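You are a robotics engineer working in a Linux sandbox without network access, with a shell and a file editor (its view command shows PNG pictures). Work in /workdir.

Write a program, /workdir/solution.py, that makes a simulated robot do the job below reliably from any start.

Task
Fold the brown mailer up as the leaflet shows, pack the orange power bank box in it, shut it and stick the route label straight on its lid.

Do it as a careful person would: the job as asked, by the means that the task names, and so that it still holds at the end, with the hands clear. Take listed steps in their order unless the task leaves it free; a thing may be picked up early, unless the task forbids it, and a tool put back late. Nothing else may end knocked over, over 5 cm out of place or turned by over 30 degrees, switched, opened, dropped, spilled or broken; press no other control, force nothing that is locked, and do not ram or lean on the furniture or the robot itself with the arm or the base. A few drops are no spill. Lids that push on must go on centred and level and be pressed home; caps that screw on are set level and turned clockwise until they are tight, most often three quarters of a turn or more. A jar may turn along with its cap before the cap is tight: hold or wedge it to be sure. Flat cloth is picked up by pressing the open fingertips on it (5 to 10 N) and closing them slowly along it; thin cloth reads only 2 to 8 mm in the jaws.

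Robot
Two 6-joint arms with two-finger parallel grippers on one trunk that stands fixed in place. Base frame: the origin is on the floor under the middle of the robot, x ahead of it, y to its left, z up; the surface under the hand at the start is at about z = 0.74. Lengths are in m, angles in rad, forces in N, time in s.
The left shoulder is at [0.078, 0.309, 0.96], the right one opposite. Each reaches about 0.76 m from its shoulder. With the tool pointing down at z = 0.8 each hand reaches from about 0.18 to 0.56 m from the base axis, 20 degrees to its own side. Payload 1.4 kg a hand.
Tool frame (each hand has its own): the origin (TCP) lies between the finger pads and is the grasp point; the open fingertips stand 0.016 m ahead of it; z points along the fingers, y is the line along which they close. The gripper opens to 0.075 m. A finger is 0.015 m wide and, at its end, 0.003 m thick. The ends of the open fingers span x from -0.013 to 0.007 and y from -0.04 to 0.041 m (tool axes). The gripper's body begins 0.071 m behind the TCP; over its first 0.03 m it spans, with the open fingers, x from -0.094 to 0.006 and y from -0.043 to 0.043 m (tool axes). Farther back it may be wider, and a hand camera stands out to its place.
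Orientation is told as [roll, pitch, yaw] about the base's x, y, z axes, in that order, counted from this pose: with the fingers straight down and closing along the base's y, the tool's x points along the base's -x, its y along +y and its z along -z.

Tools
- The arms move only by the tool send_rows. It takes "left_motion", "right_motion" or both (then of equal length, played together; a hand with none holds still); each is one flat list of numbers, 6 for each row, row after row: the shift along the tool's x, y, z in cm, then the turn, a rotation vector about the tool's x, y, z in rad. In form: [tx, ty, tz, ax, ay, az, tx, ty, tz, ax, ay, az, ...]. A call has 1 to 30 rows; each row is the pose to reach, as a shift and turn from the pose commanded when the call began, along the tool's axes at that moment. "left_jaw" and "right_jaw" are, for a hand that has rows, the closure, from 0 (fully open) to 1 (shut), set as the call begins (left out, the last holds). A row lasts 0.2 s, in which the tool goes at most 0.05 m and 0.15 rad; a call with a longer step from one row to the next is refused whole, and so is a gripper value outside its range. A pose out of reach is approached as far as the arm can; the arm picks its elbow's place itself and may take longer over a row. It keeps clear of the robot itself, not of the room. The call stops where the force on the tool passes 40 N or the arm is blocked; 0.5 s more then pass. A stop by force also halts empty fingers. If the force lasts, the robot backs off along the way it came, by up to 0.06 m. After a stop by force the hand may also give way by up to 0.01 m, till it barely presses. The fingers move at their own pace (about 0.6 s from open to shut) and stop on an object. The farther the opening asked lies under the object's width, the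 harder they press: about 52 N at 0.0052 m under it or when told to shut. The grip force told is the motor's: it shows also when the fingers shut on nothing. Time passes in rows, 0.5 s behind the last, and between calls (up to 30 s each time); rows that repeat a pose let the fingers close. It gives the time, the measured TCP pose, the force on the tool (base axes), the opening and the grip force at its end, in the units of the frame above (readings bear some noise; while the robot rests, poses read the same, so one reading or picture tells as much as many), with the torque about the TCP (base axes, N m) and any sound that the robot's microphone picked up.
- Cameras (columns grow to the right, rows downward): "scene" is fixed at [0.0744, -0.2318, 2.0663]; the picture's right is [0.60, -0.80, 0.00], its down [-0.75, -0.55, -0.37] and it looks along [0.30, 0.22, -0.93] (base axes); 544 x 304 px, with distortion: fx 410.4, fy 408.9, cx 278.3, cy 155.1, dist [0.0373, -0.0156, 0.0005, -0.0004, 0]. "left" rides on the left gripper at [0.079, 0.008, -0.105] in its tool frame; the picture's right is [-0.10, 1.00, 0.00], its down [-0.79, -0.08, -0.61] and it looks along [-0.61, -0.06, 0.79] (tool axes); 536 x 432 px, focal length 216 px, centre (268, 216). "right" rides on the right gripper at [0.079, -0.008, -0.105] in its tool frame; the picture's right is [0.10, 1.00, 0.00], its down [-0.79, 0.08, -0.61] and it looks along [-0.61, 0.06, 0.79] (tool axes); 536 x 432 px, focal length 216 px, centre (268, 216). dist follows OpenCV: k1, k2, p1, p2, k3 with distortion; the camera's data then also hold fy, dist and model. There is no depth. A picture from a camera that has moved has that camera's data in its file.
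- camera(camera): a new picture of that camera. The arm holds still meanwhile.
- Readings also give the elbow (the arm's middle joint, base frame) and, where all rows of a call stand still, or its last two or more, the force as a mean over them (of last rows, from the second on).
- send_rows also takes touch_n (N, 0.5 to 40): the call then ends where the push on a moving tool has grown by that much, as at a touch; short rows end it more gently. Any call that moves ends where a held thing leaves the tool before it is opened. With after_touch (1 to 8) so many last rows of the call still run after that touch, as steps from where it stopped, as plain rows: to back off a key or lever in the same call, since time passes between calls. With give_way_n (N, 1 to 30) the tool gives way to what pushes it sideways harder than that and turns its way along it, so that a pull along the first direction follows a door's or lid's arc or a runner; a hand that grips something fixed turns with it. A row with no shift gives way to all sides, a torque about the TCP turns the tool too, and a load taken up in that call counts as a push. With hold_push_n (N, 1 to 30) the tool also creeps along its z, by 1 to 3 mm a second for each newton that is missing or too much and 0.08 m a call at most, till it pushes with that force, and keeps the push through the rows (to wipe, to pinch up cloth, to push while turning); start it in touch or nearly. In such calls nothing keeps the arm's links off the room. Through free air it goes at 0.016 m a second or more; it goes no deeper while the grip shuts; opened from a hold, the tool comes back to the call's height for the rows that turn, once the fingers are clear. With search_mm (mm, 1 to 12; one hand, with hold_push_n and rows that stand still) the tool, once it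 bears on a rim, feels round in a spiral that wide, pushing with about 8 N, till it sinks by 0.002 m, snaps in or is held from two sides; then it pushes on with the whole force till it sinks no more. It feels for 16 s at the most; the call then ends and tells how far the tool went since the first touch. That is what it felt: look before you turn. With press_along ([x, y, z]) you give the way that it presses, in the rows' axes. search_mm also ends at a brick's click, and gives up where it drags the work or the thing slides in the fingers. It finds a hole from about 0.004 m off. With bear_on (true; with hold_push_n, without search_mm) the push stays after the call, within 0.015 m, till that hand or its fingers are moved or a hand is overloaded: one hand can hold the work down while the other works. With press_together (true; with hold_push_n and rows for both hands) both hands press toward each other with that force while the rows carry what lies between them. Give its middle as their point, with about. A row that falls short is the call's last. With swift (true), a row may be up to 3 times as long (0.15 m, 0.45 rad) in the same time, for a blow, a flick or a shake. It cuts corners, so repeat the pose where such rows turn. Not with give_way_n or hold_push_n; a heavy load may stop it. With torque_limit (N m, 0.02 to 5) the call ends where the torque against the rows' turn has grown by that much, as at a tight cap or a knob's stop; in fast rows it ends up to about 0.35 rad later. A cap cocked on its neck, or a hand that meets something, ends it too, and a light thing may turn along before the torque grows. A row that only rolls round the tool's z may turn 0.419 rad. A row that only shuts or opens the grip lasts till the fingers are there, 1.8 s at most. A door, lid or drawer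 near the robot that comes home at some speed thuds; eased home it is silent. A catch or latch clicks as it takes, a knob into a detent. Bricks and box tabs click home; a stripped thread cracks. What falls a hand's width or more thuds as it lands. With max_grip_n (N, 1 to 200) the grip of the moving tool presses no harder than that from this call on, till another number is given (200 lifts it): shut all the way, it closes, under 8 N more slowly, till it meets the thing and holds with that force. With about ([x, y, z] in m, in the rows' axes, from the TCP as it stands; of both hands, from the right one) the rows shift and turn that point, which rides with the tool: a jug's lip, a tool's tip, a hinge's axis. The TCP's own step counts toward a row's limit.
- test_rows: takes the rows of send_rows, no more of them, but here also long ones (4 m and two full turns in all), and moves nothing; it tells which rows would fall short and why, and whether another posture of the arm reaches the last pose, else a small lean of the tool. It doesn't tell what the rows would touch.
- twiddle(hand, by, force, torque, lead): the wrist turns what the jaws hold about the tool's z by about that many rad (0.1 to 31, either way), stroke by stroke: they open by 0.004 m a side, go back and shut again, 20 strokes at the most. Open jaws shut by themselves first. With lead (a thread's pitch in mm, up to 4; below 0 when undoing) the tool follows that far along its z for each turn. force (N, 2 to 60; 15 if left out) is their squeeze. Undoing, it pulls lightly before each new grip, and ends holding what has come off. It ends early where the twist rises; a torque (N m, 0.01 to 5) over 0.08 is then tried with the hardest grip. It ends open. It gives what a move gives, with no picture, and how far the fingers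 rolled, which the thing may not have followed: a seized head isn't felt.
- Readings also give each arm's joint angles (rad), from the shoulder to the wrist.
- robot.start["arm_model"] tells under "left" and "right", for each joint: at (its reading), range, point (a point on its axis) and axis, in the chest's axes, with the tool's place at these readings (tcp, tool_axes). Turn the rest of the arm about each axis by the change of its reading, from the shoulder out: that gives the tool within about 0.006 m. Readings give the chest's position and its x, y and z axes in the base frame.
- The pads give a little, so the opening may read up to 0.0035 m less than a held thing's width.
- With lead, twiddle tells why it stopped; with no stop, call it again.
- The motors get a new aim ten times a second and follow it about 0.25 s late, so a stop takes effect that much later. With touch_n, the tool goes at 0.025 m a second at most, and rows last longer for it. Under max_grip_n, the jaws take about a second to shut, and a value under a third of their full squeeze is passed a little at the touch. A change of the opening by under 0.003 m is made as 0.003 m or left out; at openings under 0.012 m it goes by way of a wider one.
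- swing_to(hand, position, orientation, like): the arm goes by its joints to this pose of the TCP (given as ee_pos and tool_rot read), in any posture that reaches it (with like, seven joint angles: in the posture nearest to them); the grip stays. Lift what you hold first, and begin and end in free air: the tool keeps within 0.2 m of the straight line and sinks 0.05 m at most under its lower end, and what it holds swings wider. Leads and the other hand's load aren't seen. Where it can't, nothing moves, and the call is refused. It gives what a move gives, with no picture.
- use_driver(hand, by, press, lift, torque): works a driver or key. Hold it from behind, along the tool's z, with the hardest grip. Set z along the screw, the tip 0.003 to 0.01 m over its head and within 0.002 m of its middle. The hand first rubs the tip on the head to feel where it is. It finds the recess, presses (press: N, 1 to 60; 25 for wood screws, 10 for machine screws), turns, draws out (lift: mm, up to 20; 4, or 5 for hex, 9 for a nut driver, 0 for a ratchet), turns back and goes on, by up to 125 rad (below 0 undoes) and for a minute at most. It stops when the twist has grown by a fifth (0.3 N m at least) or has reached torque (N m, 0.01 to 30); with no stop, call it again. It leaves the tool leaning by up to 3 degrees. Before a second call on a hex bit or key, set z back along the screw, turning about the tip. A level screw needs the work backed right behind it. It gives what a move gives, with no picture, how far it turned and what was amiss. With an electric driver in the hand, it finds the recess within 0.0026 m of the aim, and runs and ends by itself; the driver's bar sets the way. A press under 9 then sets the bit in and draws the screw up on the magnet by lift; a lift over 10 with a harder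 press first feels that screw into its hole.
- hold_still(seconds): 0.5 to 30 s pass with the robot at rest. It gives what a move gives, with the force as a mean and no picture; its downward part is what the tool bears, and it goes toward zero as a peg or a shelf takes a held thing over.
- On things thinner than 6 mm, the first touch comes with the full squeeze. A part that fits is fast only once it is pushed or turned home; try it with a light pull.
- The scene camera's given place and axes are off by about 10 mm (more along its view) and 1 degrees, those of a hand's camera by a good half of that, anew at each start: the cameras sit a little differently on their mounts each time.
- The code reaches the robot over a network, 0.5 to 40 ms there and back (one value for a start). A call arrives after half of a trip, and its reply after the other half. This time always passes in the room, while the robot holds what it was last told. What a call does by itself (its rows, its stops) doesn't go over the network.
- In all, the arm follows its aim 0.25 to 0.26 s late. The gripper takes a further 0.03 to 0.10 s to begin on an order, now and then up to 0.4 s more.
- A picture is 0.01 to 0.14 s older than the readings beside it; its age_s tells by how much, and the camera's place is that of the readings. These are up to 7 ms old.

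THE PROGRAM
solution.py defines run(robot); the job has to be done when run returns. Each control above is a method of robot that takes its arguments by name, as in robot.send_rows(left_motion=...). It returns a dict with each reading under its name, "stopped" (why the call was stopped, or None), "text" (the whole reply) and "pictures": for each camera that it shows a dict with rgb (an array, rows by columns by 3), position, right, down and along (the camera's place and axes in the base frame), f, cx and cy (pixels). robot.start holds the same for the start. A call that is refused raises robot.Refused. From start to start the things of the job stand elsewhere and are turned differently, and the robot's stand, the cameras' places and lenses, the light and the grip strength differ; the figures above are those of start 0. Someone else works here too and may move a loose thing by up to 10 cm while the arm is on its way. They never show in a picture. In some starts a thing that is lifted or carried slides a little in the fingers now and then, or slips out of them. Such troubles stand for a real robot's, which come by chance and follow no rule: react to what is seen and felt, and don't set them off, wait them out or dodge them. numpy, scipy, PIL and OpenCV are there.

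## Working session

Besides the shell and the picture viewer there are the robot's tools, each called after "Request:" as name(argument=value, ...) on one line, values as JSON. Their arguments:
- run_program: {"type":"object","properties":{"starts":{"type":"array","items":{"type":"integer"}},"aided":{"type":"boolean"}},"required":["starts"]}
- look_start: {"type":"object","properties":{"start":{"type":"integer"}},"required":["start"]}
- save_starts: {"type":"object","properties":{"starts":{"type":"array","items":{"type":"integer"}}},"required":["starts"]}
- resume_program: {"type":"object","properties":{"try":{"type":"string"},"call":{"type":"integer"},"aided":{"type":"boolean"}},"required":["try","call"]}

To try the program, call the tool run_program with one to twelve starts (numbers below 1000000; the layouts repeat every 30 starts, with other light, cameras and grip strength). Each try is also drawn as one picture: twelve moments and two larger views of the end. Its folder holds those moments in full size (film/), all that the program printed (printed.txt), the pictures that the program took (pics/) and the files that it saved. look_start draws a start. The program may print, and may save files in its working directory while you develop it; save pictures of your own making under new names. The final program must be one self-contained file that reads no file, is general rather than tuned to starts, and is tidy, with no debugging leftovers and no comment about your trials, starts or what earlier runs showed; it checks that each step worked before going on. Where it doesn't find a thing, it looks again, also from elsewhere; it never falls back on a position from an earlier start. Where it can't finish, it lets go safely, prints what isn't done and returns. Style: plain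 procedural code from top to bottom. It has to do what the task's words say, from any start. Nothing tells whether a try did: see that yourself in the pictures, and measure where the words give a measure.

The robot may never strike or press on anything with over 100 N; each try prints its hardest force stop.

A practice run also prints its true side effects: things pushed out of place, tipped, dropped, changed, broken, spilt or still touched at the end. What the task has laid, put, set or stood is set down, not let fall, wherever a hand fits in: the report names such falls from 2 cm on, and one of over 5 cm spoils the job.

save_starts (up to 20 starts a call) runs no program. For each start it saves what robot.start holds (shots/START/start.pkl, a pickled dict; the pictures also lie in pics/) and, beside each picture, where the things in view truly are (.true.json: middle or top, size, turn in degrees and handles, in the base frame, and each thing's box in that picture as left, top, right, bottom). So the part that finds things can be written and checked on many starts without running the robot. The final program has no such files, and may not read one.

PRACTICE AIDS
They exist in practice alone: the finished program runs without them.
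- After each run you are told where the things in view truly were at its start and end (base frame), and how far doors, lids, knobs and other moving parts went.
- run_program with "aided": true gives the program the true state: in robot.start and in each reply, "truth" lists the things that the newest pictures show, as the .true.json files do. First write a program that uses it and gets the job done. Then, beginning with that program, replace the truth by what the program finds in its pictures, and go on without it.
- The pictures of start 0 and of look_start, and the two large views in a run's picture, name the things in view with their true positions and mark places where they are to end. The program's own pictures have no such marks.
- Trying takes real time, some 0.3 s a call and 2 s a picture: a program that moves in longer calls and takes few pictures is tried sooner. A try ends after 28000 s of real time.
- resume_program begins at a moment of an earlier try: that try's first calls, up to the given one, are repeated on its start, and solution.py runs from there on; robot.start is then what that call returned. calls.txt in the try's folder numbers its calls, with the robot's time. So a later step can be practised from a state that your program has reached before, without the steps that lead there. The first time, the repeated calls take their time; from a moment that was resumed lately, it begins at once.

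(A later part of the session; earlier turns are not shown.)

View /workdir/runs/092_start7/film.png

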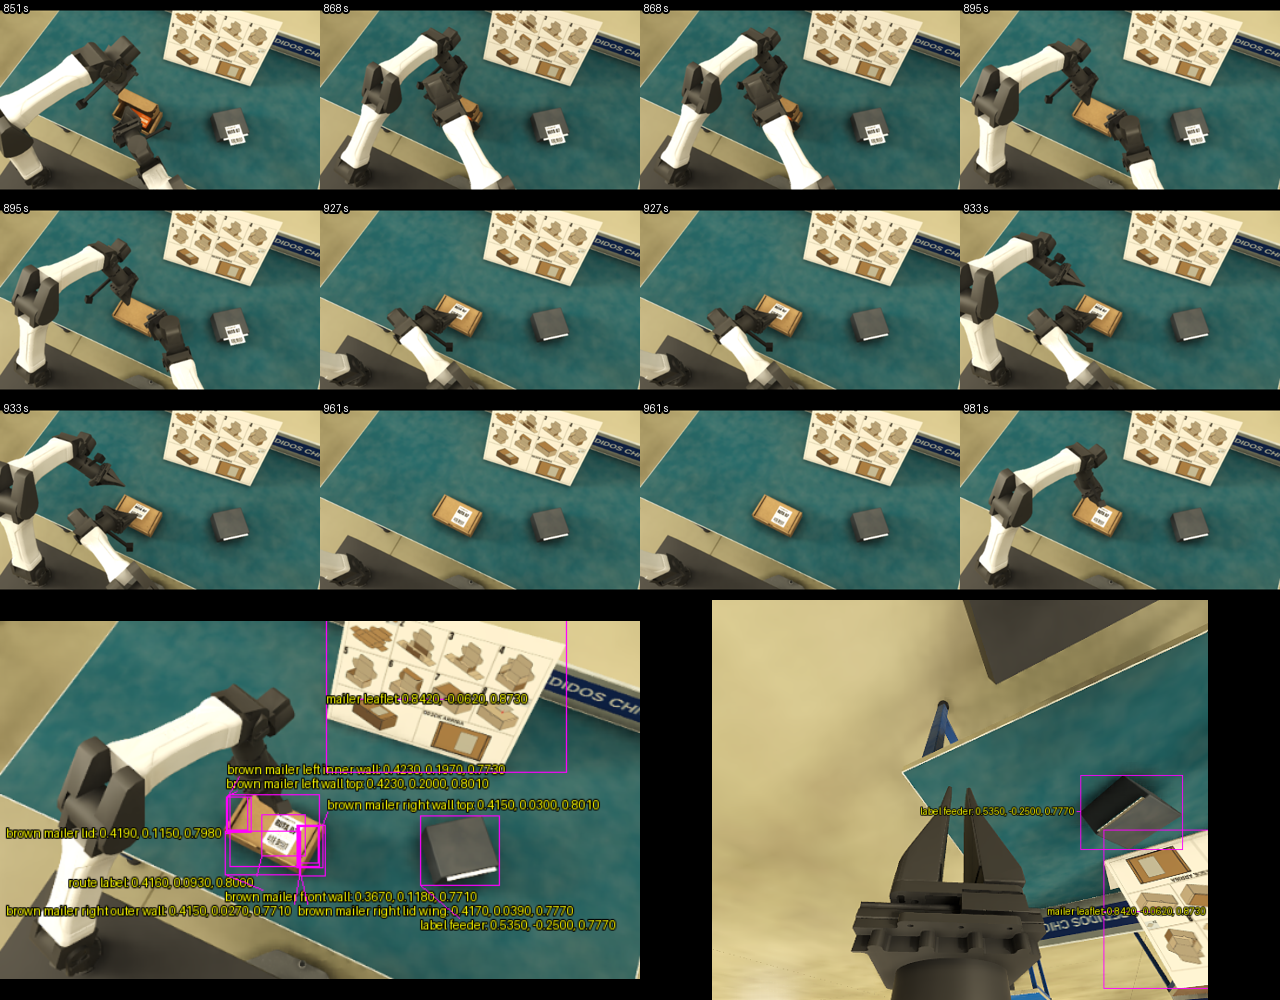

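```bash
cd /workdir && wc -l src/*.py && cat solution.py && cat src/m_label.py
```

```text
   207 src/a_geometry.py
   159 src/b_arm.py
   315 src/c_motion.py
   329 src/d_vision.py
    94 src/e_room.py
   154 src/f_calibrate.py
   202 src/g_observe.py
   234 src/h_carry.py
   157 src/i_walls.py
   235 src/j_sides.py
   101 src/k_bank.py
   221 src/l_lid.py
   111 src/m_label.py
    61 src/n_run.py
  2580 total
import sys; sys.path.insert(0,'/workdir')
import harness, core
def run(robot):
    n=[0]
    def stop(name,a):
        n[0]+=name=='shut_lid'
        return n[0]>2
    harness.main(robot,res=('089_start7',488),job=harness.stages(2),stop=stop)
# ---------------------------------------------------------------- the label
# The right hand takes the label by its free end, sloping so that the far end meets the lid first. The left rubs it down.

SLOPE = 33
ON_LID = pose([21, -1, 61.5])       # in the mailer's frame, as the leaflet shows


def label_way(frame, bearing, side, depth, up, back=0, tilt=30):
    """The fingertips `depth` along a label from its free end, and `up` over it."""
    fingers, camera_side = sin(bearing) * X + cos(bearing) * Y, side * (cos(bearing) * X - sin(bearing) * Y)
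    R = turn(X, -np.squeeze(tilt)) @ pointing(fingers, camera_side)
    return placed(frame, [shifted(way((depth - LABEL[1]) * Y + up * Z, R), back=back)])[0]


def picking_ways(label, tilt, **k):
    return [label_way(label, **k, depth=depth, up=up + 12 * cos(tilt), tilt=tilt) for depth, up in ((-12, -6.4), (14, -6.4), (14, 55))]


def laying_way(frame, slope, up=0, back=0, **k):
    """Holding the label at a slope, with its far end where it belongs."""
    return label_way(frame, **k, depth=74 - 64 * cos(slope), up=64 * sin(slope) + up, back=back)


def rubbing_ways(m, x, y, bearing, rise, roll):
    ways = [aimed(m, 'left', apply(m.box, [x, y, ON_LID[2, 3] + up]), bearing, rise, roll, -press * Z)
            for up, press in ((9, 0), (0, 0), (0, 7), (9, 0))]
    return [shifted(ways[0], 20 * Z, 35)] + ways


def plan_label(m):
    label, frame = S.things['feeder'][0] @ inverse(FEEDER_AT), m.box @ ON_LID
    holding = search(lambda tilt, **k: [ease('right', picking_ways(label, tilt, **k), 24, at='feeder'), ease('right', [
        laying_way(frame, *how, **k) for how in ((SLOPE, 30), (8, 0), (8, 4, 35))], 10)],
        tilt=(30, 30, 50), bearing=(-28, 0, 28), side=[1, -1])
    tilt = holding.options.pop('tilt')
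    centres, radii = zip(*[balls_at('right', laying_way(frame, 8, up, back, **holding.options), 12)
                           for up, back in ((4, 0), (40, 0), (40, 35))])     # to rise at all, it must be told to rise far
    other = np.vstack(centres), np.hstack(radii)
    rubbing = search(lambda **k: [ease('left', rubbing_ways(m, 21, 20, **k) + rubbing_ways(m, 21, 7, **k), 0, blocks_of(m), other) + 5,
                                  ease('left', rubbing_ways(m, 37, -28, **k)) + 5],
                     bearing=(90, 150, 200), rise=(45, 70, 85), roll=(-110, 0, 110))
    return SimpleNamespace(room=min(holding.room, rubbing.room), options=(tilt, holding.options, rubbing.options))


def see_label(near, stages):
    """Look at the label from over it with the left camera."""
    postures = looks_at('left', near[:3, 3], 170, 260, 50)
    cameras = (forward('left', postures) @ S.arm['left'].mount)[:, :3, 3]
    corners = apply(near, LABEL * [(1, 1, 0), (1, -1, 0), (-1, 1, 0), (-1, -1, 0)])
    costs = [hidden(eye, corners, balls_now('right')).sum() - 2 * unit(eye - near[:3, 3])[2] for eye in cameras]
    for i in np.argsort(costs + 0.1 * np.linalg.norm(postures - S.arm['left'].q, axis=1))[:2]:
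        travel('left', postures[i], 0)
        seen = find_label(look('left'), near, stages)
        if seen is not None:
            return seen
    raise Failed('the label is not to be seen')


def stick_label():
    tilt, k, rubbing = agreed(plan_label(S.mailer))
    label = S.things['feeder'][0] @ inverse(FEEDER_AT)
    postures = looks_at('right', label[:3, 3], 150, 230, 50)
    begin = posture('right', pose_of(picking_ways(label, tilt, **k)[0]))
    travel('right', postures[np.linalg.norm(postures - begin, axis=1).argmin()], 24)
    label = find_label(look('right'), label, [(21, 3, 9, 3), (3, 0.5, 3, 0.5)])
    if label is None:
        S.things['feeder'] = (find(find_feeder, 'the label feeder') @ FEEDER_AT, FEEDER)
        raise Failed('the label is not where it was')
    S.things['feeder'] = (label @ FEEDER_AT, FEEDER)
    ways = reach('right', picking_ways(label, tilt, **k), 24)
    settle('right')
    move({'right': ways[1:2]}, 40)
    settle('right')
    grasp('right', 15, -1, 3)
    move({'right': ways[2:]}, 40)
    sloping = pose([0, 37 - 37 * cos(SLOPE), 37 * sin(SLOPE)], turn(X, -SLOPE))
    held = inverse(pose_of(laying_way(np.eye(4), SLOPE, **k))) @ sloping
    S.arm['right'].load = np.c_[apply(held, [(-15, 18, 0), (15, 18, 0)]), [24, 24]]
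    approach('right', lambda m: [laying_way(m.box @ ON_LID, SLOPE, 30, **k)], None)
    settle('right')
    held = inverse(tool_pose('right')) @ see_label(tool_pose('right') @ held, [(15, 3, 15, 3), (3, 0.5, 3, 0.5)])
    observe()
    frame = S.mailer.box @ ON_LID @ sloping @ inverse(pose_of(laying_way(np.eye(4), SLOPE, **k)) @ held)
    frame = pose([*frame[:2, 3], TABLE + ON_LID[2, 3]], turn(Z, yaw_of(frame)))
    S.arm['right'].load = NO_LOAD
    move({'right': [laying_way(frame, SLOPE, 16, **k)]}, 40)
    settle('right')
    S.labelled = True
    move({'right': [laying_way(frame, slope, **k) for slope in (SLOPE, 28, 21, 14, 8)]}, 30)
    reach('left', rubbing_ways(S.mailer, 21, 20, **rubbing), 0)
    move({'left': rubbing_ways(S.mailer, 21, 20, **rubbing) + rubbing_ways(S.mailer, 21, 7, **rubbing)[1:4]}, 40)
    move({'right': [laying_way(frame, 8, 4, **k)]}, jaws={'right': 12}, max_grip_n=200)
    S.arm['right'].busy = False
    wait(0.5)
    move({'right': [laying_way(frame, 8, 4, 35, **k)]}, 30)
    move({'left': rubbing_ways(S.mailer, 21, 7, **rubbing)[1::-1]})


def rub_label():
    rubbing = agreed(plan_label(S.mailer))[2]
    for hand in HANDS:
        park(hand)
    observe()
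    dabs = [rubbing_ways(S.mailer, 21 + x, y, **rubbing) for y in (-28, -5, 24) for x in (-16, 16)]
    reach('left', dabs[0], 0)
    move({'left': [w for ways in dabs for w in ways[1:]] + dabs[-1][:1]}, 60)
    off = inverse(S.mailer.box @ ON_LID) @ see_label(S.mailer.box @ ON_LID, [(21, 3, 15, 3), (3, 0.5, 3, 0.5)])
    print(f'The label lies {np.linalg.norm(off[:2, 3]):.0f} mm and {abs(yaw_of(off)):.0f} degrees off its place.')
    S.rubbed = True
```

```bash
cd /workdir && cat src/c_motion.py && cat src/n_run.py
```

```text
# ---------------------------------------------------------------- moving

def way(p, R, tip=TIP, push=(0, 0, 0)):
    """A waypoint: the tool's point `tip` lies at p, its axes are R, and it bears on things with `push`."""
    return SimpleNamespace(p=np.array(p, float), R=R, tip=np.array(tip, float), push=np.array(push, float))


def placed(frame, ways):
    """Waypoints given in a frame, in the base frame."""
    R = frame[..., :3, :3]
    return [way(frame[..., :3, 3] + rotated(R, w.p), R @ w.R, w.tip, rotated(R, w.push)) for w in ways]


def shifted(w, by=0, back=0):
    """A waypoint without its push, shifted, and drawn back along the fingers."""
    return way(w.p + by - back * w.R[..., 2], w.R, w.tip)


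def way_now(hand):
    T = forward(hand, S.arm[hand].q)
    return way(apply(T, TIP), T[:3, :3])


def pose_of(w):
    return pose(w.p - rotated(w.R, w.tip), w.R)


def take_readings(reply):
    for hand in HANDS:
        arm = S.arm[hand]
        R = Rotation.from_euler('xyz', reply[hand + '_tool_rot']).as_matrix() @ DOWN
        arm.read = motor_angles(hand, pose(np.array(reply[hand + '_ee_pos']) * 1e3, R))
        if not np.abs(arm.read - np.array(reply[hand + '_joint angles'])[JOINTS]).max() < 0.004:
            arm.read = np.array(reply[hand + '_joint angles'])[JOINTS]
        arm.gap, arm.squeeze = reply[hand + '_finger_gap'] * 1e3, reply[hand + '_finger_force']
    S.clicks += 'click' in reply['text']


def restart_from_readings(hand, command=None):
    """Plan on from where the arm is; `command` is the pose that it was last told, if not that same one."""
    arm = S.arm[hand]
    arm.command = told_pose(hand, arm.read) if command is None else command
    arm.aim, arm.lead = arm.read, np.nan_to_num(motor_angles(hand, arm.command) - arm.read)
    arm.q, arm.push, arm.extra = arm.read + misreading(hand, arm.read), np.zeros(3), 0


def send(aims, jaws=None, **options):
    """Run the motors through lists of aims, leading each joint by the lag that its friction causes."""
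    poses, sources = {hand: [S.arm[hand].command] for hand in aims}, []
    for k in range(len(next(iter(aims.values())))):
        steps = {}
        for hand in aims:
            arm, change = S.arm[hand], aims[hand][k] - S.arm[hand].aim
            arm.aim = aims[hand][k]
            arm.lead = np.where(np.abs(change) > 3e-4, trailing(hand, arm.aim, change) + np.sign(change) * BACKLASH, arm.lead)
            steps[hand] = difference(told_pose(hand, np.clip(arm.aim + arm.lead, LOW, HIGH)), poses[hand][-1])
        rows = 1 + int(max(max(np.linalg.norm(d[:3]) / 48, np.linalg.norm(d[3:]) / 0.145) for d in steps.values()))
        sources += [k] * rows
        for hand, step in steps.items():
            poses[hand] += [nudged(poses[hand][-1], step * (i + 1) / rows) for i in range(rows)]
    for first in range(0, len(sources), 30):
        call = dict(options)
        for hand in aims:
            batch = inverse(S.arm[hand].command) @ np.array(poses[hand][1:][first:first + 30])
            S.arm[hand].command = poses[hand][1:][first:first + 30][-1]
            call[hand + '_motion'] = np.c_[batch[:, :3, 3] / 10, to_rotvec(batch[:, :3, :3])].ravel().tolist()
            if hand in (jaws or {}):
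                call[hand + '_jaw'] = float(1 - jaws[hand] / OPEN)
        reply = S.robot.send_rows(**call)
        take_readings(reply)
        if reply['stopped'] or 'out of reach' in reply['text']:
            halted = HANDS if reply['stopped'] else aims
            for hand in halted:
                S.arm[hand].command, S.arm[hand].lost = told_pose(hand, S.arm[hand].read), True
            cut = re.search(r'row (\d+).*held thing left', reply['stopped'] or '')
            if cut and not any(S.arm[hand].busy and f'({hand} hand)' in reply['stopped'] for hand in HANDS):
                for hand in HANDS:
                    if hand not in aims and S.arm[hand].busy:
                        send({hand: [S.arm[hand].aim]})
                return send({hand: aims[hand][sources[first + int(cut[1]) - 1]:] for hand in aims}, jaws, **options)
            for hand in halted:
                restart_from_readings(hand)
            raise Failed(reply['stopped'] or 'the arm fell short of a pose')


def motor_aims(hand, q, tip=TIP, push=(0, 0, 0)):
    """What the motors must read for the arm to take postures and push there."""
    T, axes, points = chain(hand, q)
    return q - misreading(hand, q) + load_torques(axes, points, apply(T, tip), push) * (1 / STIFFNESS + SAG)


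def move(ways, speed=100, jaws=None, insist=False, **options):
    """Move one or both hands in straight lines through lists of waypoints; speed is in mm a second.

    With `insist`, the hands go on making up for what drive() has found them to lack.
    """
    for hand in ways:
        S.arm[hand].extra = S.arm[hand].extra * insist
    aims = {hand: [] for hand in ways}
    state = {hand: (S.arm[hand].q, S.arm[hand].push) for hand in ways}
    for i in range(max(map(len, ways.values()))):
        legs, rows = {}, 1
        for hand in ways:
            w, (q, push) = ways[hand][min(i, len(ways[hand]) - 1)], state[hand]
            begin = forward(hand, q) @ pose(w.tip)
            step = difference(pose(w.p, w.R), begin)
            legs[hand] = (w, begin, step, push)
            rows = max(rows, np.linalg.norm(step[:3]) / (0.2 * speed), np.linalg.norm(step[3:]) / 0.08,
                       np.linalg.norm(w.push - push) / 4)
        shares = np.linspace(0, 1, int(np.ceil(rows - 1e-3)) + 1)[1:]
        for hand, (w, begin, step, push) in legs.items():
            q = posture(hand, np.array([nudged(begin, step * t) for t in shares]) @ pose(-w.tip))
            if joint_margin(q).min() < -0.03:
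                raise Failed(f'the {hand} hand cannot reach {np.round(w.p)}')
            aims[hand] += list(motor_aims(hand, q, w.tip, push + (w.push - push) * shares[:, None]) + S.arm[hand].extra)
            state[hand] = (q[-1], w.push)
    for hand in ways:
        S.arm[hand].q, S.arm[hand].push = state[hand]
    send(aims, jaws, **options)


def drive(ways, most=20, speed=60):
    """Go through waypoints against a springy load, making up after each for what an arm lacks, by `most` mm at most."""
    for step in zip(*ways.values()):
        move({hand: [w] for hand, w in zip(ways, step)}, speed, insist=True)
        for hand, w in zip(ways, step):
            arm = S.arm[hand]
            extra = arm.extra + 0.8 * (arm.q - posture(hand, tool_pose(hand)))
            arm.extra = extra * min(1, most / max(np.linalg.norm(apply(forward(hand, arm.q + extra), w.tip) - w.p), 1))


def set_jaws(hand, gap, force=None):
    options = {} if force is None else {'max_grip_n': force}
    send({hand: [S.arm[hand].aim]}, {hand: gap}, **options)


def wait(seconds):
    take_readings(S.robot.hold_still(seconds=seconds))


def settle(hand):
    """In free air, take out what the arm still lacks to its aim."""
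    arm = S.arm[hand]
    for _ in range(2):
        lacking = arm.aim - arm.read
        if np.linalg.norm(apply(forward(hand, arm.aim), TIP) - apply(forward(hand, arm.read), TIP)) < 1.5:
            return
        lag, rest = arm.lead + lacking, trailing(hand, arm.aim, 0)
        friction = trailing(hand, arm.aim, 1) - rest
        turned_back = rest + np.sign(lacking) * np.clip(np.abs(lag - rest), 0.75 * friction, 1.25 * friction)
        arm.lead = np.where(lacking * (arm.lead - rest) > 0, lag, np.where(np.abs(lacking) > 0.003, turned_back, arm.lead))
        send({hand: [arm.aim]})


def clearance(hand, q, gap, blocks):
    """How far postures keep from the table, the trunk, the other arm and the blocks."""
    balls = arm_balls(hand, q, gap)
    return np.minimum.reduce([gap_to_table(balls), gap_to_trunk(balls) - 10, gap_to_blocks(balls, blocks),
                              gap_to_balls(balls, balls_now(OTHER[hand])) - 8])


def joint_path(hand, corners, per_row=1):
    """Postures along straight lines in joint space, so many to a row."""
    path = []
    for a, b in zip(corners, corners[1:]):
        probe = forward(hand, np.linspace(a, b, 9))
        length = np.linalg.norm(np.diff(probe[:, :3, 3], axis=0), axis=1).sum()
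        rows = int(max(length / 38, np.linalg.norm(b - a) / 0.13)) + 1
        path += list(np.linspace(a, b, rows * per_row + 1)[1:])


def stopovers(hand, begin, goal, count):
    """Random postures above and behind those on the direct way between two."""
    random = np.random.default_rng(S.failures)
    T = forward(hand, begin + (goal - begin) * np.clip(random.uniform(-1, 2, (count, 1)), 0, 1))
    fingers, spread = T[:, :3, 2], random.uniform(0.1, 1, (count, 1))
    shift = spread * (Z * random.uniform(0, 300, (count, 1)) + random.normal(0, 50, (count, 3)))
    tilt = spread * (np.cross(Z, fingers) * random.random((count, 1)) + random.normal(0, 0.25, (count, 3)))
    q = posture(hand, pose(T[:, :3, 3] + shift - fingers * random.uniform(0, 90, (count, 1)), from_rotvec(tilt) @ T[:, :3, :3]))
    return q[joint_margin(q) > 0.05]


def free_path(hand, goal, gap, blocks):
    """A short path in joint space that keeps 25 mm clear, or near its two ends as far as they do."""
    ends = np.array([S.arm[hand].q, goal])
    room, places = clearance(hand, ends, gap, blocks), forward(hand, ends)[:, :3, 3]

    def is_free(q, gain):
        away = np.linalg.norm(forward(hand, q)[:, None, :3, 3] - places, axis=-1)
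        return clearance(hand, q, gap, blocks) >= np.minimum(25, (room - 2 + gain * away).min(1))

    for count, gain in ((100, 0.1), (200, 0.03), (400, 0)):
        nodes = stopovers(hand, *ends, count)
        nodes = np.vstack([ends, nodes[is_free(nodes, 2 * gain)]])
        cost = np.linalg.norm(nodes[:, None] - nodes, axis=-1) ** 1.2 + 0.4
        checked = set()
        for _ in range(400):
            lengths, toward = dijkstra(cost, indices=1, return_predecessors=True)
            if lengths[0] > 100:
                break
            route = [0]
            while route[-1] != 1:
                route.append(toward[route[-1]])
            for leg in set(zip(route, route[1:])) - checked:
                if is_free(joint_path(hand, nodes[list(leg)], 3), gain).all():
                    checked.add(leg)
                else:
                    cost[leg] = cost[leg[::-1]] = 1e3
            if checked >= set(zip(route, route[1:])):
                return joint_path(hand, nodes[route])
    raise Failed(f'the {hand} hand has no free way')


def travel(hand, goal, gap=None):
    """Bring a hand through free air to a posture, and its jaws to an opening."""
    arm = S.arm[hand]
    if joint_margin(goal) < -0.03:
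        raise Failed(f'the {hand} hand cannot reach its goal')
    path = free_path(hand, goal, max(arm.gap, gap or 0), obstacles() + blocks_of(S.mailer))
    arm.q, arm.push, arm.extra = goal, np.zeros(3), 0
    send({hand: list(motor_aims(hand, np.vstack([path, goal])))}, None if gap is None else {hand: gap})
    if arm.lost:
        command_anew(hand)


def command_anew(hand):
    """After a call that was cut short, make sure of the commanded pose again by naming one."""
    T = told_pose(hand, S.arm[hand].aim)
    take_readings(S.robot.swing_to(hand=hand, position=(T[:3, 3] / 1e3).tolist(), orientation=Rotation.from_matrix(
        T[:3, :3] @ DOWN).as_euler('xyz').tolist(), like=np.insert(S.arm[hand].aim, 2, 0).tolist()))
    restart_from_readings(hand, T)
    S.arm[hand].lost = False


def parking(hand):
    return posture(hand, pose([200, -500 * SIDE[hand], 990], pointing(-Z, [-1, SIDE[hand] * 0.6, 0])))


def park(hand, gap=None):
    if np.abs(S.arm[hand].q - parking(hand)).max() > 0.15:
        travel(hand, parking(hand), gap)


def obstacles():
    return list(S.things.values())


# ---------------------------------------------------------------- planning

def ease(hand, ways, gap=0, blocks=(), other=None, at=None):
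    """The room that a hand has along waypoints: in its joints, and to the trunk, things, blocks and the other arm.

    The fingertips may touch the table and the blocks, and the hand may come close to the thing that it is `at`.
    Waypoints may hold many variants; each gets its own number.
    """
    q = posture(hand, np.array(np.broadcast_arrays(*map(pose_of, ways))).reshape(len(ways), -1, 4, 4))
    aims = motor_aims(hand, q, TIP, np.array(np.broadcast_arrays(*[w.push for w in ways])).reshape(len(ways), -1, 3))
    balls, told = arm_balls(hand, q, gap), arm_balls(hand, aims, gap)
    body = (balls[0][..., 6:, :], balls[1][6:])
    rooms = [150 * joint_margin(q), 150 * joint_margin(aims), 50 * (q[..., 2] - 0.55), gap_to_trunk(told) - 8,
             gap_to_table(body) + 8, gap_to_blocks(body, blocks) + 8]
    rooms += [gap_to_blocks(balls, [block]) + (12 if name == at else -5) for name, block in S.things.items()]
    if other:
        rooms += [gap_to_balls(balls, other) - 8, gap_to_balls(told, other) - 16]
    room = np.nan_to_num(np.min(np.broadcast_arrays(*rooms), 0), nan=-150)
    return room.min(0) - 2 * np.log(np.exp((room.min(0) - room) / 10).mean(0))


def balls_at(hand, w, gap):
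    """Balls that cover an arm at a waypoint, both where it is and where it is told to be."""
    q = posture(hand, pose_of(w))
    centres, radii = arm_balls(hand, np.array([q, motor_aims(hand, q, w.tip, w.push)]), gap)
    return np.vstack(centres), np.tile(radii, 2)


def search(rooms, rounds=10, **options):
    """Pick the options that leave the most room. Each is a list of values, or a tuple: least, most liked and most.

    rooms(**options) gets a column of values for each option, and gives some rooms for each row; the least counts.
    """
    random = np.random.default_rng(S.failures)
    smooth = np.array([isinstance(option, tuple) for option in options.values()])
    liked = np.array([(o[1] - o[0]) / (o[2] - o[0]) if isinstance(o, tuple) else 0 for o in options.values()])

    def values(shares):
        return {name: mix(o[0], o[2], share) if isinstance(o, tuple) else np.array(o)[(share * len(o)).astype(int)]
                for (name, o), share in zip(options.items(), shares)}

    fresh, pool = random.random((120, len(options))), np.zeros((0, len(options) + 2))
    fresh[:16, smooth] = liked[smooth]
    for _ in range(rounds):
        room = np.min(np.broadcast_arrays(*rooms(**values(fresh.T[..., None])), fresh[:, 0] + 25), 0)
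        merit = np.minimum(room, 25) - 6 * np.abs(fresh - liked)[:, smooth].sum(1)
        pool = np.vstack([pool, np.c_[merit, room, fresh]])
        pool = pool[np.argsort(-pool[:, 0])[:14]]
        if pool[0, 0] > 24:
            break
        a, b, c = pool[random.integers([[6], [14], [14]], size=(3, 40)), 2:]
        fresh = np.where(smooth, np.clip(a + 0.6 * (b - c) + random.normal(0, 0.04, a.shape), 0, 1), a)
    return SimpleNamespace(room=pool[0, 1], merit=pool[0, 0], options=values(pool[0, 2:]))


def best_hand(planner, m):
    """The hand for which planner(m, hand) gives the better plan, and that plan."""
    return max(((hand, planner(m, hand)) for hand in HANDS), key=lambda choice: choice[1].merit)


def agreed(plan):
    """A plan's options, if it leaves enough room."""
    if plan.room < -6:
        raise Failed('there is no room for the hand')
    return plan.options


# ---------------------------------------------------------------- the job

def measure_up():
    for _ in range(3):
        try:
            return calibrate()
        except Failed as reason:
            print('Measuring up went wrong:', reason)
    raise Failed('the arms could not be calibrated')


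def until(done, work, most, what):
    """Work on one stage of the job, a step at a time, till it is seen to be done."""
    S.last_step = S.failed_step = None
    for _ in range(most):
        if done():
            return
        work()
    if not done():
        raise Failed(what)


def fold_walls():
    until(bank_is_clear, lambda: attempt(park_bank), 5, 'the power bank box is in the way')
    until(lambda: S.mailer.folds['back'] > 86, work_on_walls, 22, 'the front and back walls are not up')


def fold_sides():
    for mark in '-+':
        until(lambda: 'inner' + mark in S.fixed, lambda: work_on_side(mark), 16, 'a side wall is not rolled in')
        if S.arm['right'].busy:
            attempt(let_go, 'right', 30, 55)


def pack_and_shut():
    until(lambda: 'lid' in S.fixed, work_on_lid, 16, 'the mailer is not packed and shut')


def label_lid():
    until(lambda: S.labelled, lambda: attempt(stick_label), 3, 'the label is not on the lid')
    until(lambda: S.rubbed, lambda: attempt(rub_label), 2, 'the label is not rubbed down')


def do_job():
    fold_walls()
    fold_sides()
    pack_and_shut()
    label_lid()


def run(robot):
    wake_up(robot)
    S.packed = S.labelled = S.rubbed = False
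    try:
        measure_up()
        do_job()
        print('Done.')
    except Failed as reason:
        print('Not done:', reason)
    with_both_hands(back_off)
    with_both_hands(park)
```

```bash
cd /workdir && cat src/g_observe.py && cat src/l_lid.py
```

```text
# ---------------------------------------------------------------- looking round

def looks_at(hand, target, near, far, lowest, highest=85):
    """Random postures, well clear of everything, in which the hand's camera looks at a point from between two distances."""
    random, n = np.random.default_rng(2), 2500
    bearing, rise = random.uniform(0, 360, (n, 1)), random.uniform(lowest, highest, (n, 1))
    out = cos(rise) * (cos(bearing) * X + sin(bearing) * Y) + sin(rise) * Z
    lens = pointing(random.normal(0, 0.1, (n, 3)) - out, X + 0.01 * Y, random.uniform(0, 360, (n, 1))) @ turn(X, -15)
    q = posture(hand, pose(target + out * random.uniform(near, far, (n, 1)), lens) @ inverse(S.arm[hand].mount))
    q = q[(joint_margin(q) > 0.1) & (q[:, 2] > 0.6)]
    return q[clearance(hand, q, OPEN, obstacles() + blocks_of(S.mailer)) > 32]


def find(finder, what):
    """Find a thing in the scene picture; failing that with the free hands parked, and then from their cameras."""
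    free = [hand for hand in HANDS if not S.arm[hand].busy]
    for camera in ['scene', 'scene'] + 2 * free:
        if camera != 'scene':
            postures = looks_at(camera, np.array([450, -180 * SIDE[camera], TABLE]), 380, 480, 55)
            travel(camera, postures[np.random.default_rng().integers(len(postures))])
        found = finder(look(camera))
        if found is not None:
            return found
        for hand in free:
            park(hand)
    raise Failed(f'{what} is not to be seen')


def survey():
    """Find everything on the table."""
    for hand in HANDS:
        park(hand, OPEN)
    S.table = find(find_table, 'the table')
    S.edges = GRID[S.table].min(0)[:2], GRID[S.table].max(0)[:2]
    S.things['leaflet'] = (find(find_leaflet, 'the leaflet') @ LEAFLET_AT, LEAFLET)
    S.things['feeder'] = (find(find_feeder, 'the label feeder') @ FEEDER_AT, FEEDER)
    S.mailer = mailer(find(find_blank, 'the mailer'), FLAT)
    S.things['bank'] = (find(find_bank, 'the power bank box'), BANK)


def hidden(eye, points, balls):
    rays = points - eye
    shares = np.clip((balls[0] - eye) @ rays.T / (rays ** 2).sum(1), 0, 1)
    return (np.linalg.norm(eye + shares[..., None] * rays - balls[0][:, None], axis=-1) < balls[1][:, None]).any(0)


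def doubt_left(hand, q, m, spread):
    """How unsure the mailer's pose and creases would still be after a picture from a posture."""
    view, own = view_from(hand, forward(hand, q)), arm_balls(hand, q, S.arm[hand].gap)
    eye, edges = view.T[:3, 3], visible_edges(view, m, slice(None, None, 2))
    seen = ~hidden(eye, edges.points, (own[0][:18], own[1][:18] + 3)) & ~hidden(eye, edges.points, balls_now(OTHER[hand]))
    rays = edges.points - eye
    behind = eye + rays * (TABLE - eye[2]) / np.minimum(rays[:, 2:], -1)
    backed = edges.clear & (within_table(behind) > 10) & (behind[:, 0] < S.things['leaflet'][0][0, 3] - 90)
    camera, rates = edge_rates(view, edges, m)
    J = np.c_[rates, camera]
    information = (J.T * seen * np.where(backed, 1, 0.04)) @ J + np.diag(np.r_[spread, spreads(1.3, 0.3)] ** -2.0)
    return np.sqrt(np.diag(np.linalg.inv(information)))[:len(spread)]


def take_best_view(hands, m, doubts, highest=85):
    """Bring one of some hands to where its camera tells most about the creases that are in doubt."""
    spread, names = mailer_spread(2.5, 1, doubts), [name for name in doubts if doubts[name] > 4]
    target = np.mean([(m.poses[name] @ MIDDLE[name])[:3, 3] for name in names], 0)
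    wanted = [5 + NAMES.index(name) for name in names]

    def cost(choice):
        hand, q = choice
        return np.log(1 + doubt_left(hand, q, m, spread)[wanted] ** 2).mean() + 0.12 * np.linalg.norm(q - S.arm[hand].q)

    choices = [(hand, q) for hand in hands for q in looks_at(hand, target, 170, 330, 12, highest)[:70 // len(hands)]]
    for hand, q in sorted(choices, key=cost)[:3]:
        try:
            return travel(hand, q)
        except Failed:
            continue


def shows_mailer(hand):
    view = view_from(hand, tool_pose(hand))
    return visible_edges(view, S.mailer, slice(None, None, 2)).clear.sum() > 25 and pixel_size(view, S.mailer.box) < 2


def observe(folds=None, shift=2.5, eyes=()):
    """Find the mailer anew. `folds` gives the expected angle and its doubt for creases that have changed.

    One of the hands in `eyes` first goes to where it sees those creases best.
    """
    folds = {name: (angle, 3) for name, angle in S.mailer.folds.items() if abs(angle) > 3} | (folds or {})
    m = S.mailer = folded(S.mailer, {name: angle for name, (angle, _) in folds.items()} | S.fixed)
    doubts = {name: doubt for name, (_, doubt) in folds.items() if name not in S.fixed}
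    if eyes and max(doubts.values(), default=0) > 4:
        take_best_view(eyes, m, doubts)
    for widen in (1, 2, 3):
        views = [look('scene')] + [look(hand) for hand in HANDS if shows_mailer(hand)]
        if widen > 1:
            m = moved(m, search_mailer(views[0], m, [(130, 10, 42, 6), (8, 2, 6, 2)])[0])
        fit = track_mailer(views, m, mailer_spread(shift, shift / 2.5, {n: d * widen for n, d in doubts.items()}))
        if fit.count > 60 and max(misfit(view, fit.mailer) for view in views) < 0.03 * widen:
            S.mailer = mailer(on_table(*fit.mailer.box[:2, 3], yaw_of(fit.mailer.box)), fit.mailer.folds | S.fixed)
            return
        if widen > 1:
            for hand in HANDS:
                if not S.arm[hand].busy:
                    park(hand)
    raise Failed('the mailer does not look as expected')


def make_room(hand, ways):
    """Park the other hand, if it is free and in the way."""
    other = OTHER[hand]
    near = min(gap_to_balls(balls_at(hand, w, OPEN), balls_now(other)) for w in ways) < 40
    if near and not S.arm[other].busy:
        park(other)


def reach(hand, ways, gap):
    """Travel to the first of some waypoints."""
    make_room(hand, ways)
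    travel(hand, posture(hand, pose_of(ways[0])), gap)
    return ways


def approach(hand, ways_for, gap):
    """Travel to the first of the waypoints that ways_for(mailer) gives, look again from there, and give them anew."""
    before = reach(hand, ways_for(S.mailer), gap)
    observe()
    ways = ways_for(S.mailer)
    if np.linalg.norm(ways[0].p - before[0].p) > 20:
        raise Failed('the mailer was moved')
    return ways


def grasp(hand, force, least, most):
    """Shut the jaws, and check by their opening that they hold what they should."""
    set_jaws(hand, 0, force)
    wait(0.5)
    if not least < S.arm[hand].gap < most:
        raise Failed(f'the {hand} hand got no proper grip')
    S.arm[hand].busy = True


def let_go(hand, gap=30, back=50):
    if S.arm[hand].push.any():
        move({hand: [shifted(way_now(hand))]})
    set_jaws(hand, gap, 200)
    S.arm[hand].busy, S.arm[hand].load = False, NO_LOAD
    move({hand: [shifted(way_now(hand), back=back)]}, 80)


def back_off(hand):
    """Let go of whatever a hand holds, after setting the power bank box down, and draw the hand back."""
    arm, blocks = S.arm[hand], obstacles() + blocks_of(S.mailer)
    if len(arm.load) and 44 < arm.gap < 54:
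        put_bank_back(hand)
    move({hand: [shifted(way_now(hand))]})
    set_jaws(hand, min(OPEN, arm.gap + 20) * (arm.gap > 1), 200)
    arm.busy, arm.load = False, NO_LOAD
    if clearance(hand, arm.q, arm.gap, blocks) < 25:
        retreats = [shifted(way_now(hand), up * Z - SIDE[hand] * out * Y, back) for up, out, back in
                    ((12, 0, 45), (45, 0, 15), (10, 40, 25), (50, 0, 0), (5, 50, 0), (20, 0, 15))]
        q = posture(hand, np.array([pose_of(w) for w in retreats]))
        move({hand: [retreats[np.argmax((joint_margin(q) > 0) & (np.nan_to_num(np.minimum(
            gap_to_trunk(arm_balls(hand, q, arm.gap)), gap_to_balls(arm_balls(hand, q, arm.gap), balls_now(OTHER[hand])))) > 12))]]}, 60)


def with_both_hands(action):
    """Do something with each hand; one that cannot tries again after the other."""
    waiting = sorted(HANDS, key=lambda hand: S.arm[hand].busy)
    for _ in range(4):
        if waiting:
            try:
                action(waiting[0])
                del waiting[0]
            except Failed as reason:
                print(f'{action.__name__} went wrong: {reason}')
                waiting.reverse()


def attempt(step, *arguments):
    """Run one step; if it goes wrong, back off and see how things stand.

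    A step names in S.unsure the creases that it has begun to work on.
    """
    S.last_step, S.failed_step, S.unsure = step, None, []
    try:
        step(*arguments)
    except Failed as reason:
        print(f'{step.__name__} went wrong: {reason}')
        S.failed_step, S.failures = step, S.failures + 1
        with_both_hands(back_off)
        take_stock()
        with_both_hands(park)


def take_stock():
    try:
        observe({name: (S.mailer.folds[name], 20) for name in S.unsure}, 10, HANDS)
    except Failed as reason:
        print(reason)
    if 'bank' not in S.things and not S.packed:
        S.things['bank'] = (find(find_bank, 'the power bank box'), BANK)
# ---------------------------------------------------------------- the wings, the tuck flap and the lid
# One hand holds the lid by its tuck flap, and so folds that, while the other pushes a wing in.

LID = 99.7
# Shutting: the angles of the lid and the tuck flap, how far up the flap it is pushed, and how hard each of them.
SHUTTING = ((24, 73, 45, 0, 1.5), (36, 86, 44, 0, 2.4), (42, 98, 43, 1, 3.2), (45, 108, 42, 2, 3.9), (46, 115, 42, 2.8, 4.4),
            (47, 115, 42, 2.9, 4.4), (54, 115, 42, 3.3, 4.4), (62, 113, 41, 3.6, 4.3), (70, 108, 28, 3.5, 4))


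def aimed(m, hand, p, bearing, rise, roll, push=(0, 0, 0)):
    """A shut fingertip at p. The hand stands toward a bearing in the mailer's frame, and its wrist is rolled so far."""
    fingers = -rotated(m.box[:3, :3], cos(rise) * (cos(bearing) * X + sin(bearing) * Y) + sin(rise) * Z)
    wrist = p - fingers * (TIP[2] + LINKS[5, 2]) - S.arm[hand].foot[:3, 3]
    return way(p, pointing(fingers, np.cross(np.cross(Z, wrist), fingers), roll), push=push)


def tuck_way(m, along, side, lean, tuck, lid, press=0, height=28):
    """Gripping the tuck flap, with it and the lid at some angles, and pressing the mailer onto the table."""
    grip = way(along * Y + LID * ray(lid) + height * ray(lid + tuck), across(lid + tuck, side, lean),
               push=-press * (cos(lid) * X + 0.6 * sin(lid) * Z))
    return placed(crease_frame(m, 'lid'), [grip])[0]


def beside_tuck(m, along, side, lean, tuck, lid):
    return shifted(tuck_way(m, along, side, lean, tuck, lid, height=58), back=8 + np.abs(lean) / 3)


def tuck_ways(m, slant, lid, tuck, **grip):
    begin = m.folds['tuck'] + 1.2 * slant, m.folds['lid'] - 0.2 * slant
    ways = [beside_tuck(m, **grip, tuck=begin[0], lid=begin[1]), tuck_way(m, **grip, tuck=begin[0], lid=begin[1])]
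    for share in np.linspace(0, 1, 6):
        angles = mix(m.folds['tuck'] + slant, tuck, share), mix(m.folds['lid'], lid, share)
        press = np.minimum(min(6.5, 25 * share), 4.6 / np.maximum(0.3, sin(sum(angles))))
        ways.append(tuck_way(m, **grip, tuck=angles[0], lid=angles[1], press=press))
    return ways


def untuck_ways(m, last, lid, tuck, **grip):
    """Easing the tuck flap back before it is let go; the last time, the lid is pulled up on the way."""
    rest = 0.735 * tuck - 18
    angles = [(85, -3, 4.5), (68, 12, 3.5), (58, 28, 2), (62, 8, 1)] if last else [(rest + 20, lid, 4), (rest, lid, 0)]
    return [tuck_way(m, **grip, tuck=a, lid=b, press=press) for a, b, press in angles] + [
        beside_tuck(m, **grip, tuck=angles[-1][0], lid=angles[-1][1])]


def plan_tuck(m, mark):
    hand, last = OTHER[WORKER[mark]], m.folds['wing' + OPPOSITE[mark]] > 70

    def rooms(slant, **k):
        ways = tuck_ways(m, slant, **k)
        return [ease(hand, ways + untuck_ways(m, last, **k), 10, blocks_of(m, 'front', 'outer')),
                ease(hand, ways[:2], 60, blocks_of(m, 'wing', 'lid')),
                ease(hand, ways[-1:], 3, blocks_of(folded(m, {'lid': -16}), 'wing', 'lid'))]
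    return search(rooms, 14, along=(-35, 0, 35), side=[1, -1], lean=(-60, 0, 60), slant=(-20, 5, 38), lid=(-22, -16, -10),
                  tuck=(104, 108, 112) if last else (60, 90, 105))


def wing_ways(m, mark, bearing_out, rise_out, roll_out, bearing, rise, roll):
    sign, T, begin = SIGN[mark], m.poses['lid'], min(m.folds['wing' + mark], 30)
    root = apply(T, [sign * 76.8, 166, 1.5])

    def toward(angle):
        return T[:3, :3] @ (sign * cos(angle) * X + sin(angle) * Z)

    def at(p, share, push=(0, 0, 0)):
        return aimed(m, WORKER[mark], root + p, 90 - sign * (90 + mix(bearing_out, bearing, share)),
                     mix(rise_out, rise, share), mix(roll_out, roll, share), push)

    return [at(far * toward(begin) + behind * toward(begin - 90), 0) for far, behind in ((85, 24), (38, 20))] + [
        at(35 * toward(angle) + 6 * toward(angle - 90), np.clip((angle - 30) / 110, 0, 1), toward(angle + 90) * angle / 70)
        for angle in [(begin + 40) / 2, *np.linspace(40, 155, 6)]]


def plan_wing(m, mark, holding):
    """`holding` is how the other hand holds the tuck flap."""
    m = folded(m, {name: holding[name] for name in ('lid', 'tuck')})
    around = (blocks_of(m, 'lid', 'tuck', 'outer', 'top', 'front'),
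              balls_at(OTHER[WORKER[mark]], tuck_ways(m, **holding)[-1], 3))
    return search(lambda **k: [ease(WORKER[mark], wing_ways(m, mark, **k), 0, *around) + 4, 35 - abs(k['roll'] - k['roll_out'])[:, 0] / 5],
                  14, bearing_out=(-25, -5, 8), rise_out=(10, 30, 60), roll_out=(-110, 0, 110),
                  bearing=(0, 20, 50), rise=(0, 20, 50), roll=(-110, 0, 110))


def hold_tuck(hand, holding):
    """Grip the tuck flap, fold it, and lean the lid back by it."""
    park(OTHER[hand])
    ways = approach(hand, lambda m: tuck_ways(m, **holding), 60)
    S.unsure = ['lid', 'tuck']
    move({hand: ways[:2]}, 60)
    move({hand: ways[2:3]}, 30, {hand: 25})
    grasp(hand, 25, 1, 6)
    move({hand: ways[3:]}, 70)
    S.mailer = folded(S.mailer, {name: holding[name] for name in ('lid', 'tuck')})


def release_tuck(hand, held, last, slant, **holding):
    ways = untuck_ways(held, last, **holding)
    move({hand: ways[:-1]}, 60)
    set_jaws(hand, 24, 200)
    S.arm[hand].busy = False
    move({hand: ways[-1:]})
    return {'tuck': (0.735 * holding['tuck'] - 17, 8), 'lid': (4 if last else -16, 7)}


def fold_wing(mark):
    hand, holder, name = WORKER[mark], OTHER[WORKER[mark]], 'wing' + mark
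    holding, last = agreed(plan_tuck(S.mailer, mark)), S.mailer.folds['wing' + OPPOSITE[mark]] > 70
    hold_tuck(holder, holding)
    held, k = S.mailer, agreed(plan_wing(S.mailer, mark, holding))
    reach(hand, wing_ways(S.mailer, mark, **k), 0)
    observe({'lid': (holding['lid'], 5)}, 7)
    ways = wing_ways(S.mailer, mark, **k)
    S.unsure.append(name)
    move({hand: ways[:5]}, 70)
    drive({hand: ways[5:] + ways[-1:]}, 10)
    wait(7)
    move({hand: [ways[7], ways[6], shifted(ways[5]), shifted(ways[5], 45 * SIGN[mark] * S.mailer.box[:3, 0])]}, 70)
    observe(release_tuck(holder, held, last, **holding) | {name: (85, 20)}, 5, HANDS)


def open_lid():
    """Bend back a lid that has sprung half open, for another try at shutting it."""
    mark, plan = max(((mark, plan_tuck(S.mailer, mark)) for mark in SIGN), key=lambda choice: choice[1].merit)
    hand, holding = OTHER[WORKER[mark]], agreed(plan)
    hold_tuck(hand, holding)
    wait(8)
    observe(release_tuck(hand, S.mailer, True, **holding) | {'lid': (20, 10)}, 10, HANDS)


def touching(w, normal, off=0):
    """A waypoint in the middle of the card, shifted so that the shut fingertips just meet its face, or keep off it."""
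    reach_out = np.abs(normal @ w.R[..., :2]) @ [5, 2.8]
    return way(w.p + (CARD / 2 + off + reach_out[..., None]) * normal, w.R, push=w.push)


def lid_ways(m, bearing, rise, roll):
    """The left fingertip follows the lid down, holds it against the other hand's push, and at last presses it home."""
    F, begin = crease_frame(m, 'lid'), m.folds['lid']
    steps = [(begin, 43, 0, 16)] + [(max(lid, begin), 43, push, 0 if push else 3) for lid, _, _, push, _ in SHUTTING]
    return [touching(aimed(m, 'left', apply(F, 30 * Y + far * ray(lid)), bearing, rise, roll, push * F[:3, :3] @ ray(lid + 90)),
                     F[:3, :3] @ ray(lid - 90), off) for lid, far, push, off in steps + [(80, 47, 4, 0), (90, 50, 8, -2)]]


def tuck_in_ways(m, bearing, rise, roll):
    """The right fingertip pulls the lid down by its tuck flap, and bends that in till it is past the front wall."""
    F, begin = crease_frame(m, 'lid'), (m.folds['lid'], m.folds['tuck'])
    steps = [(*begin, 45, 0, 18), (*begin, 45, 0, 1)] + [(max(lid, begin[0]), tuck, far, push, 0) for lid, tuck, far, _, push in SHUTTING]
    ways = [touching(aimed(m, 'right', apply(F, 12 * Y + LID * ray(lid) + far * ray(lid + tuck)), bearing, rise, roll,
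                           push * F[:3, :3] @ ray(lid + tuck + 90)), F[:3, :3] @ ray(lid + tuck - 90), off)
            for lid, tuck, far, push, off in steps]
    return ways + [shifted(ways[-1], 22 * Z - 30 * m.box[:3, 1])]


def plan_shutting(m):
    stages = [blocks_of(folded(m, {'lid': lid, 'tuck': tuck})) for lid, tuck in
              ((m.folds['lid'], m.folds['tuck']), SHUTTING[0][:2], SHUTTING[-2][:2], (90, 90))]

    def left_rooms(**k):
        ways = lid_ways(m, **k)
        return [ease('left', ways)] + [ease('left', [ways[i]], 0, blocks) for i, blocks in zip((0, 1, -4, -1), stages)]

    def right_rooms(**k):
        ways, others = tuck_in_ways(m, **k), lid_ways(m, **left.options)
        return [ease('right', ways)] + [ease('right', [ways[i]], 0, blocks, balls_at('left', others[j], 0))
                                        for i, j, blocks in zip((1, 2, -3), (0, 1, -4), stages)]

    left = search(left_rooms, bearing=(110, 165, 200), rise=(25, 50, 70), roll=(-110, 0, 110))
    right = search(right_rooms, bearing=(-80, -55, -25), rise=(30, 45, 65), roll=(-110, 0, 110))
    return SimpleNamespace(room=min(left.room, right.room), options=(left.options, right.options))


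def shut_lid():
    left, right = agreed(plan_shutting(S.mailer))
    reach('left', lid_ways(S.mailer, **left), 0)
    S.arm['left'].busy = True
    tucking = approach('right', lambda m: tuck_in_ways(m, **right), 0)
    following = lid_ways(S.mailer, **left)
    S.unsure = ['lid', 'tuck']
    move({'left': following[:1], 'right': tucking[:2]}, 50)
    drive({'left': following[1:-2], 'right': tucking[2:-1]}, 14, 40)
    move({'left': following[-2:-1], 'right': tucking[-1:]}, 40)
    move({'left': following[-1:]}, 30)
    wait(8)
    move({'left': [shifted(following[-1], 55 * Z)]})
    S.arm['left'].busy = False
    S.mailer = folded(S.mailer, {'lid': 53, 'tuck': 53})      # where they would spring back to
    take_best_view(HANDS, folded(S.mailer, {'lid': 82, 'tuck': 88}), {'lid': 8}, 28)
    observe({'lid': (72, 18), 'tuck': (75, 14)}, 8)
    if S.mailer.folds['lid'] > 80:
        S.fixed |= {'lid': 90.5, 'tuck': 88, 'wing+': 90, 'wing-': 90}


def station_for_lid():
    def plan_wings(m, mark):
        m = folded(m, {'wing+': 90, 'tuck': 48, 'lid': -16}) if mark == '-' else m
        holding = plan_tuck(m, mark)
        return min(holding, plan_wing(m, mark, holding.options), key=lambda plan: plan.room)

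    ready = {'wing+': 90, 'wing-': 90, 'tuck': 62, 'lid': 5}
    planners = [lambda m: plan_shutting(folded(m, ready)), lambda m: plan_label(folded(m, {**ready, 'lid': 90, 'tuck': 90}))]
    planners += [functools.partial(plan_wings, mark=mark) for mark in SIGN if S.mailer.folds['wing' + mark] < 70]
    if not S.packed:
        planners.append(lambda m: best_hand(plan_packing, m)[1])
    return station(S.mailer, np.array([425, 130, -82]), planners)


def work_on_lid():
    if not S.packed or S.failed_step or S.last_step == shut_lid:
        goal = station_for_lid()
        if goal is not S.mailer.box:
            return attempt(carry_by_side, goal)
    if S.arm['left'].busy:
        return attempt(let_go, 'left', 30, 65)
    if not S.packed:
        return attempt(pack_bank)
    for mark in SIGN:
        if S.mailer.folds['wing' + mark] <= 70:
            return attempt(fold_wing, mark)
    attempt(open_lid if S.mailer.folds['lid'] > 33 else shut_lid)
```

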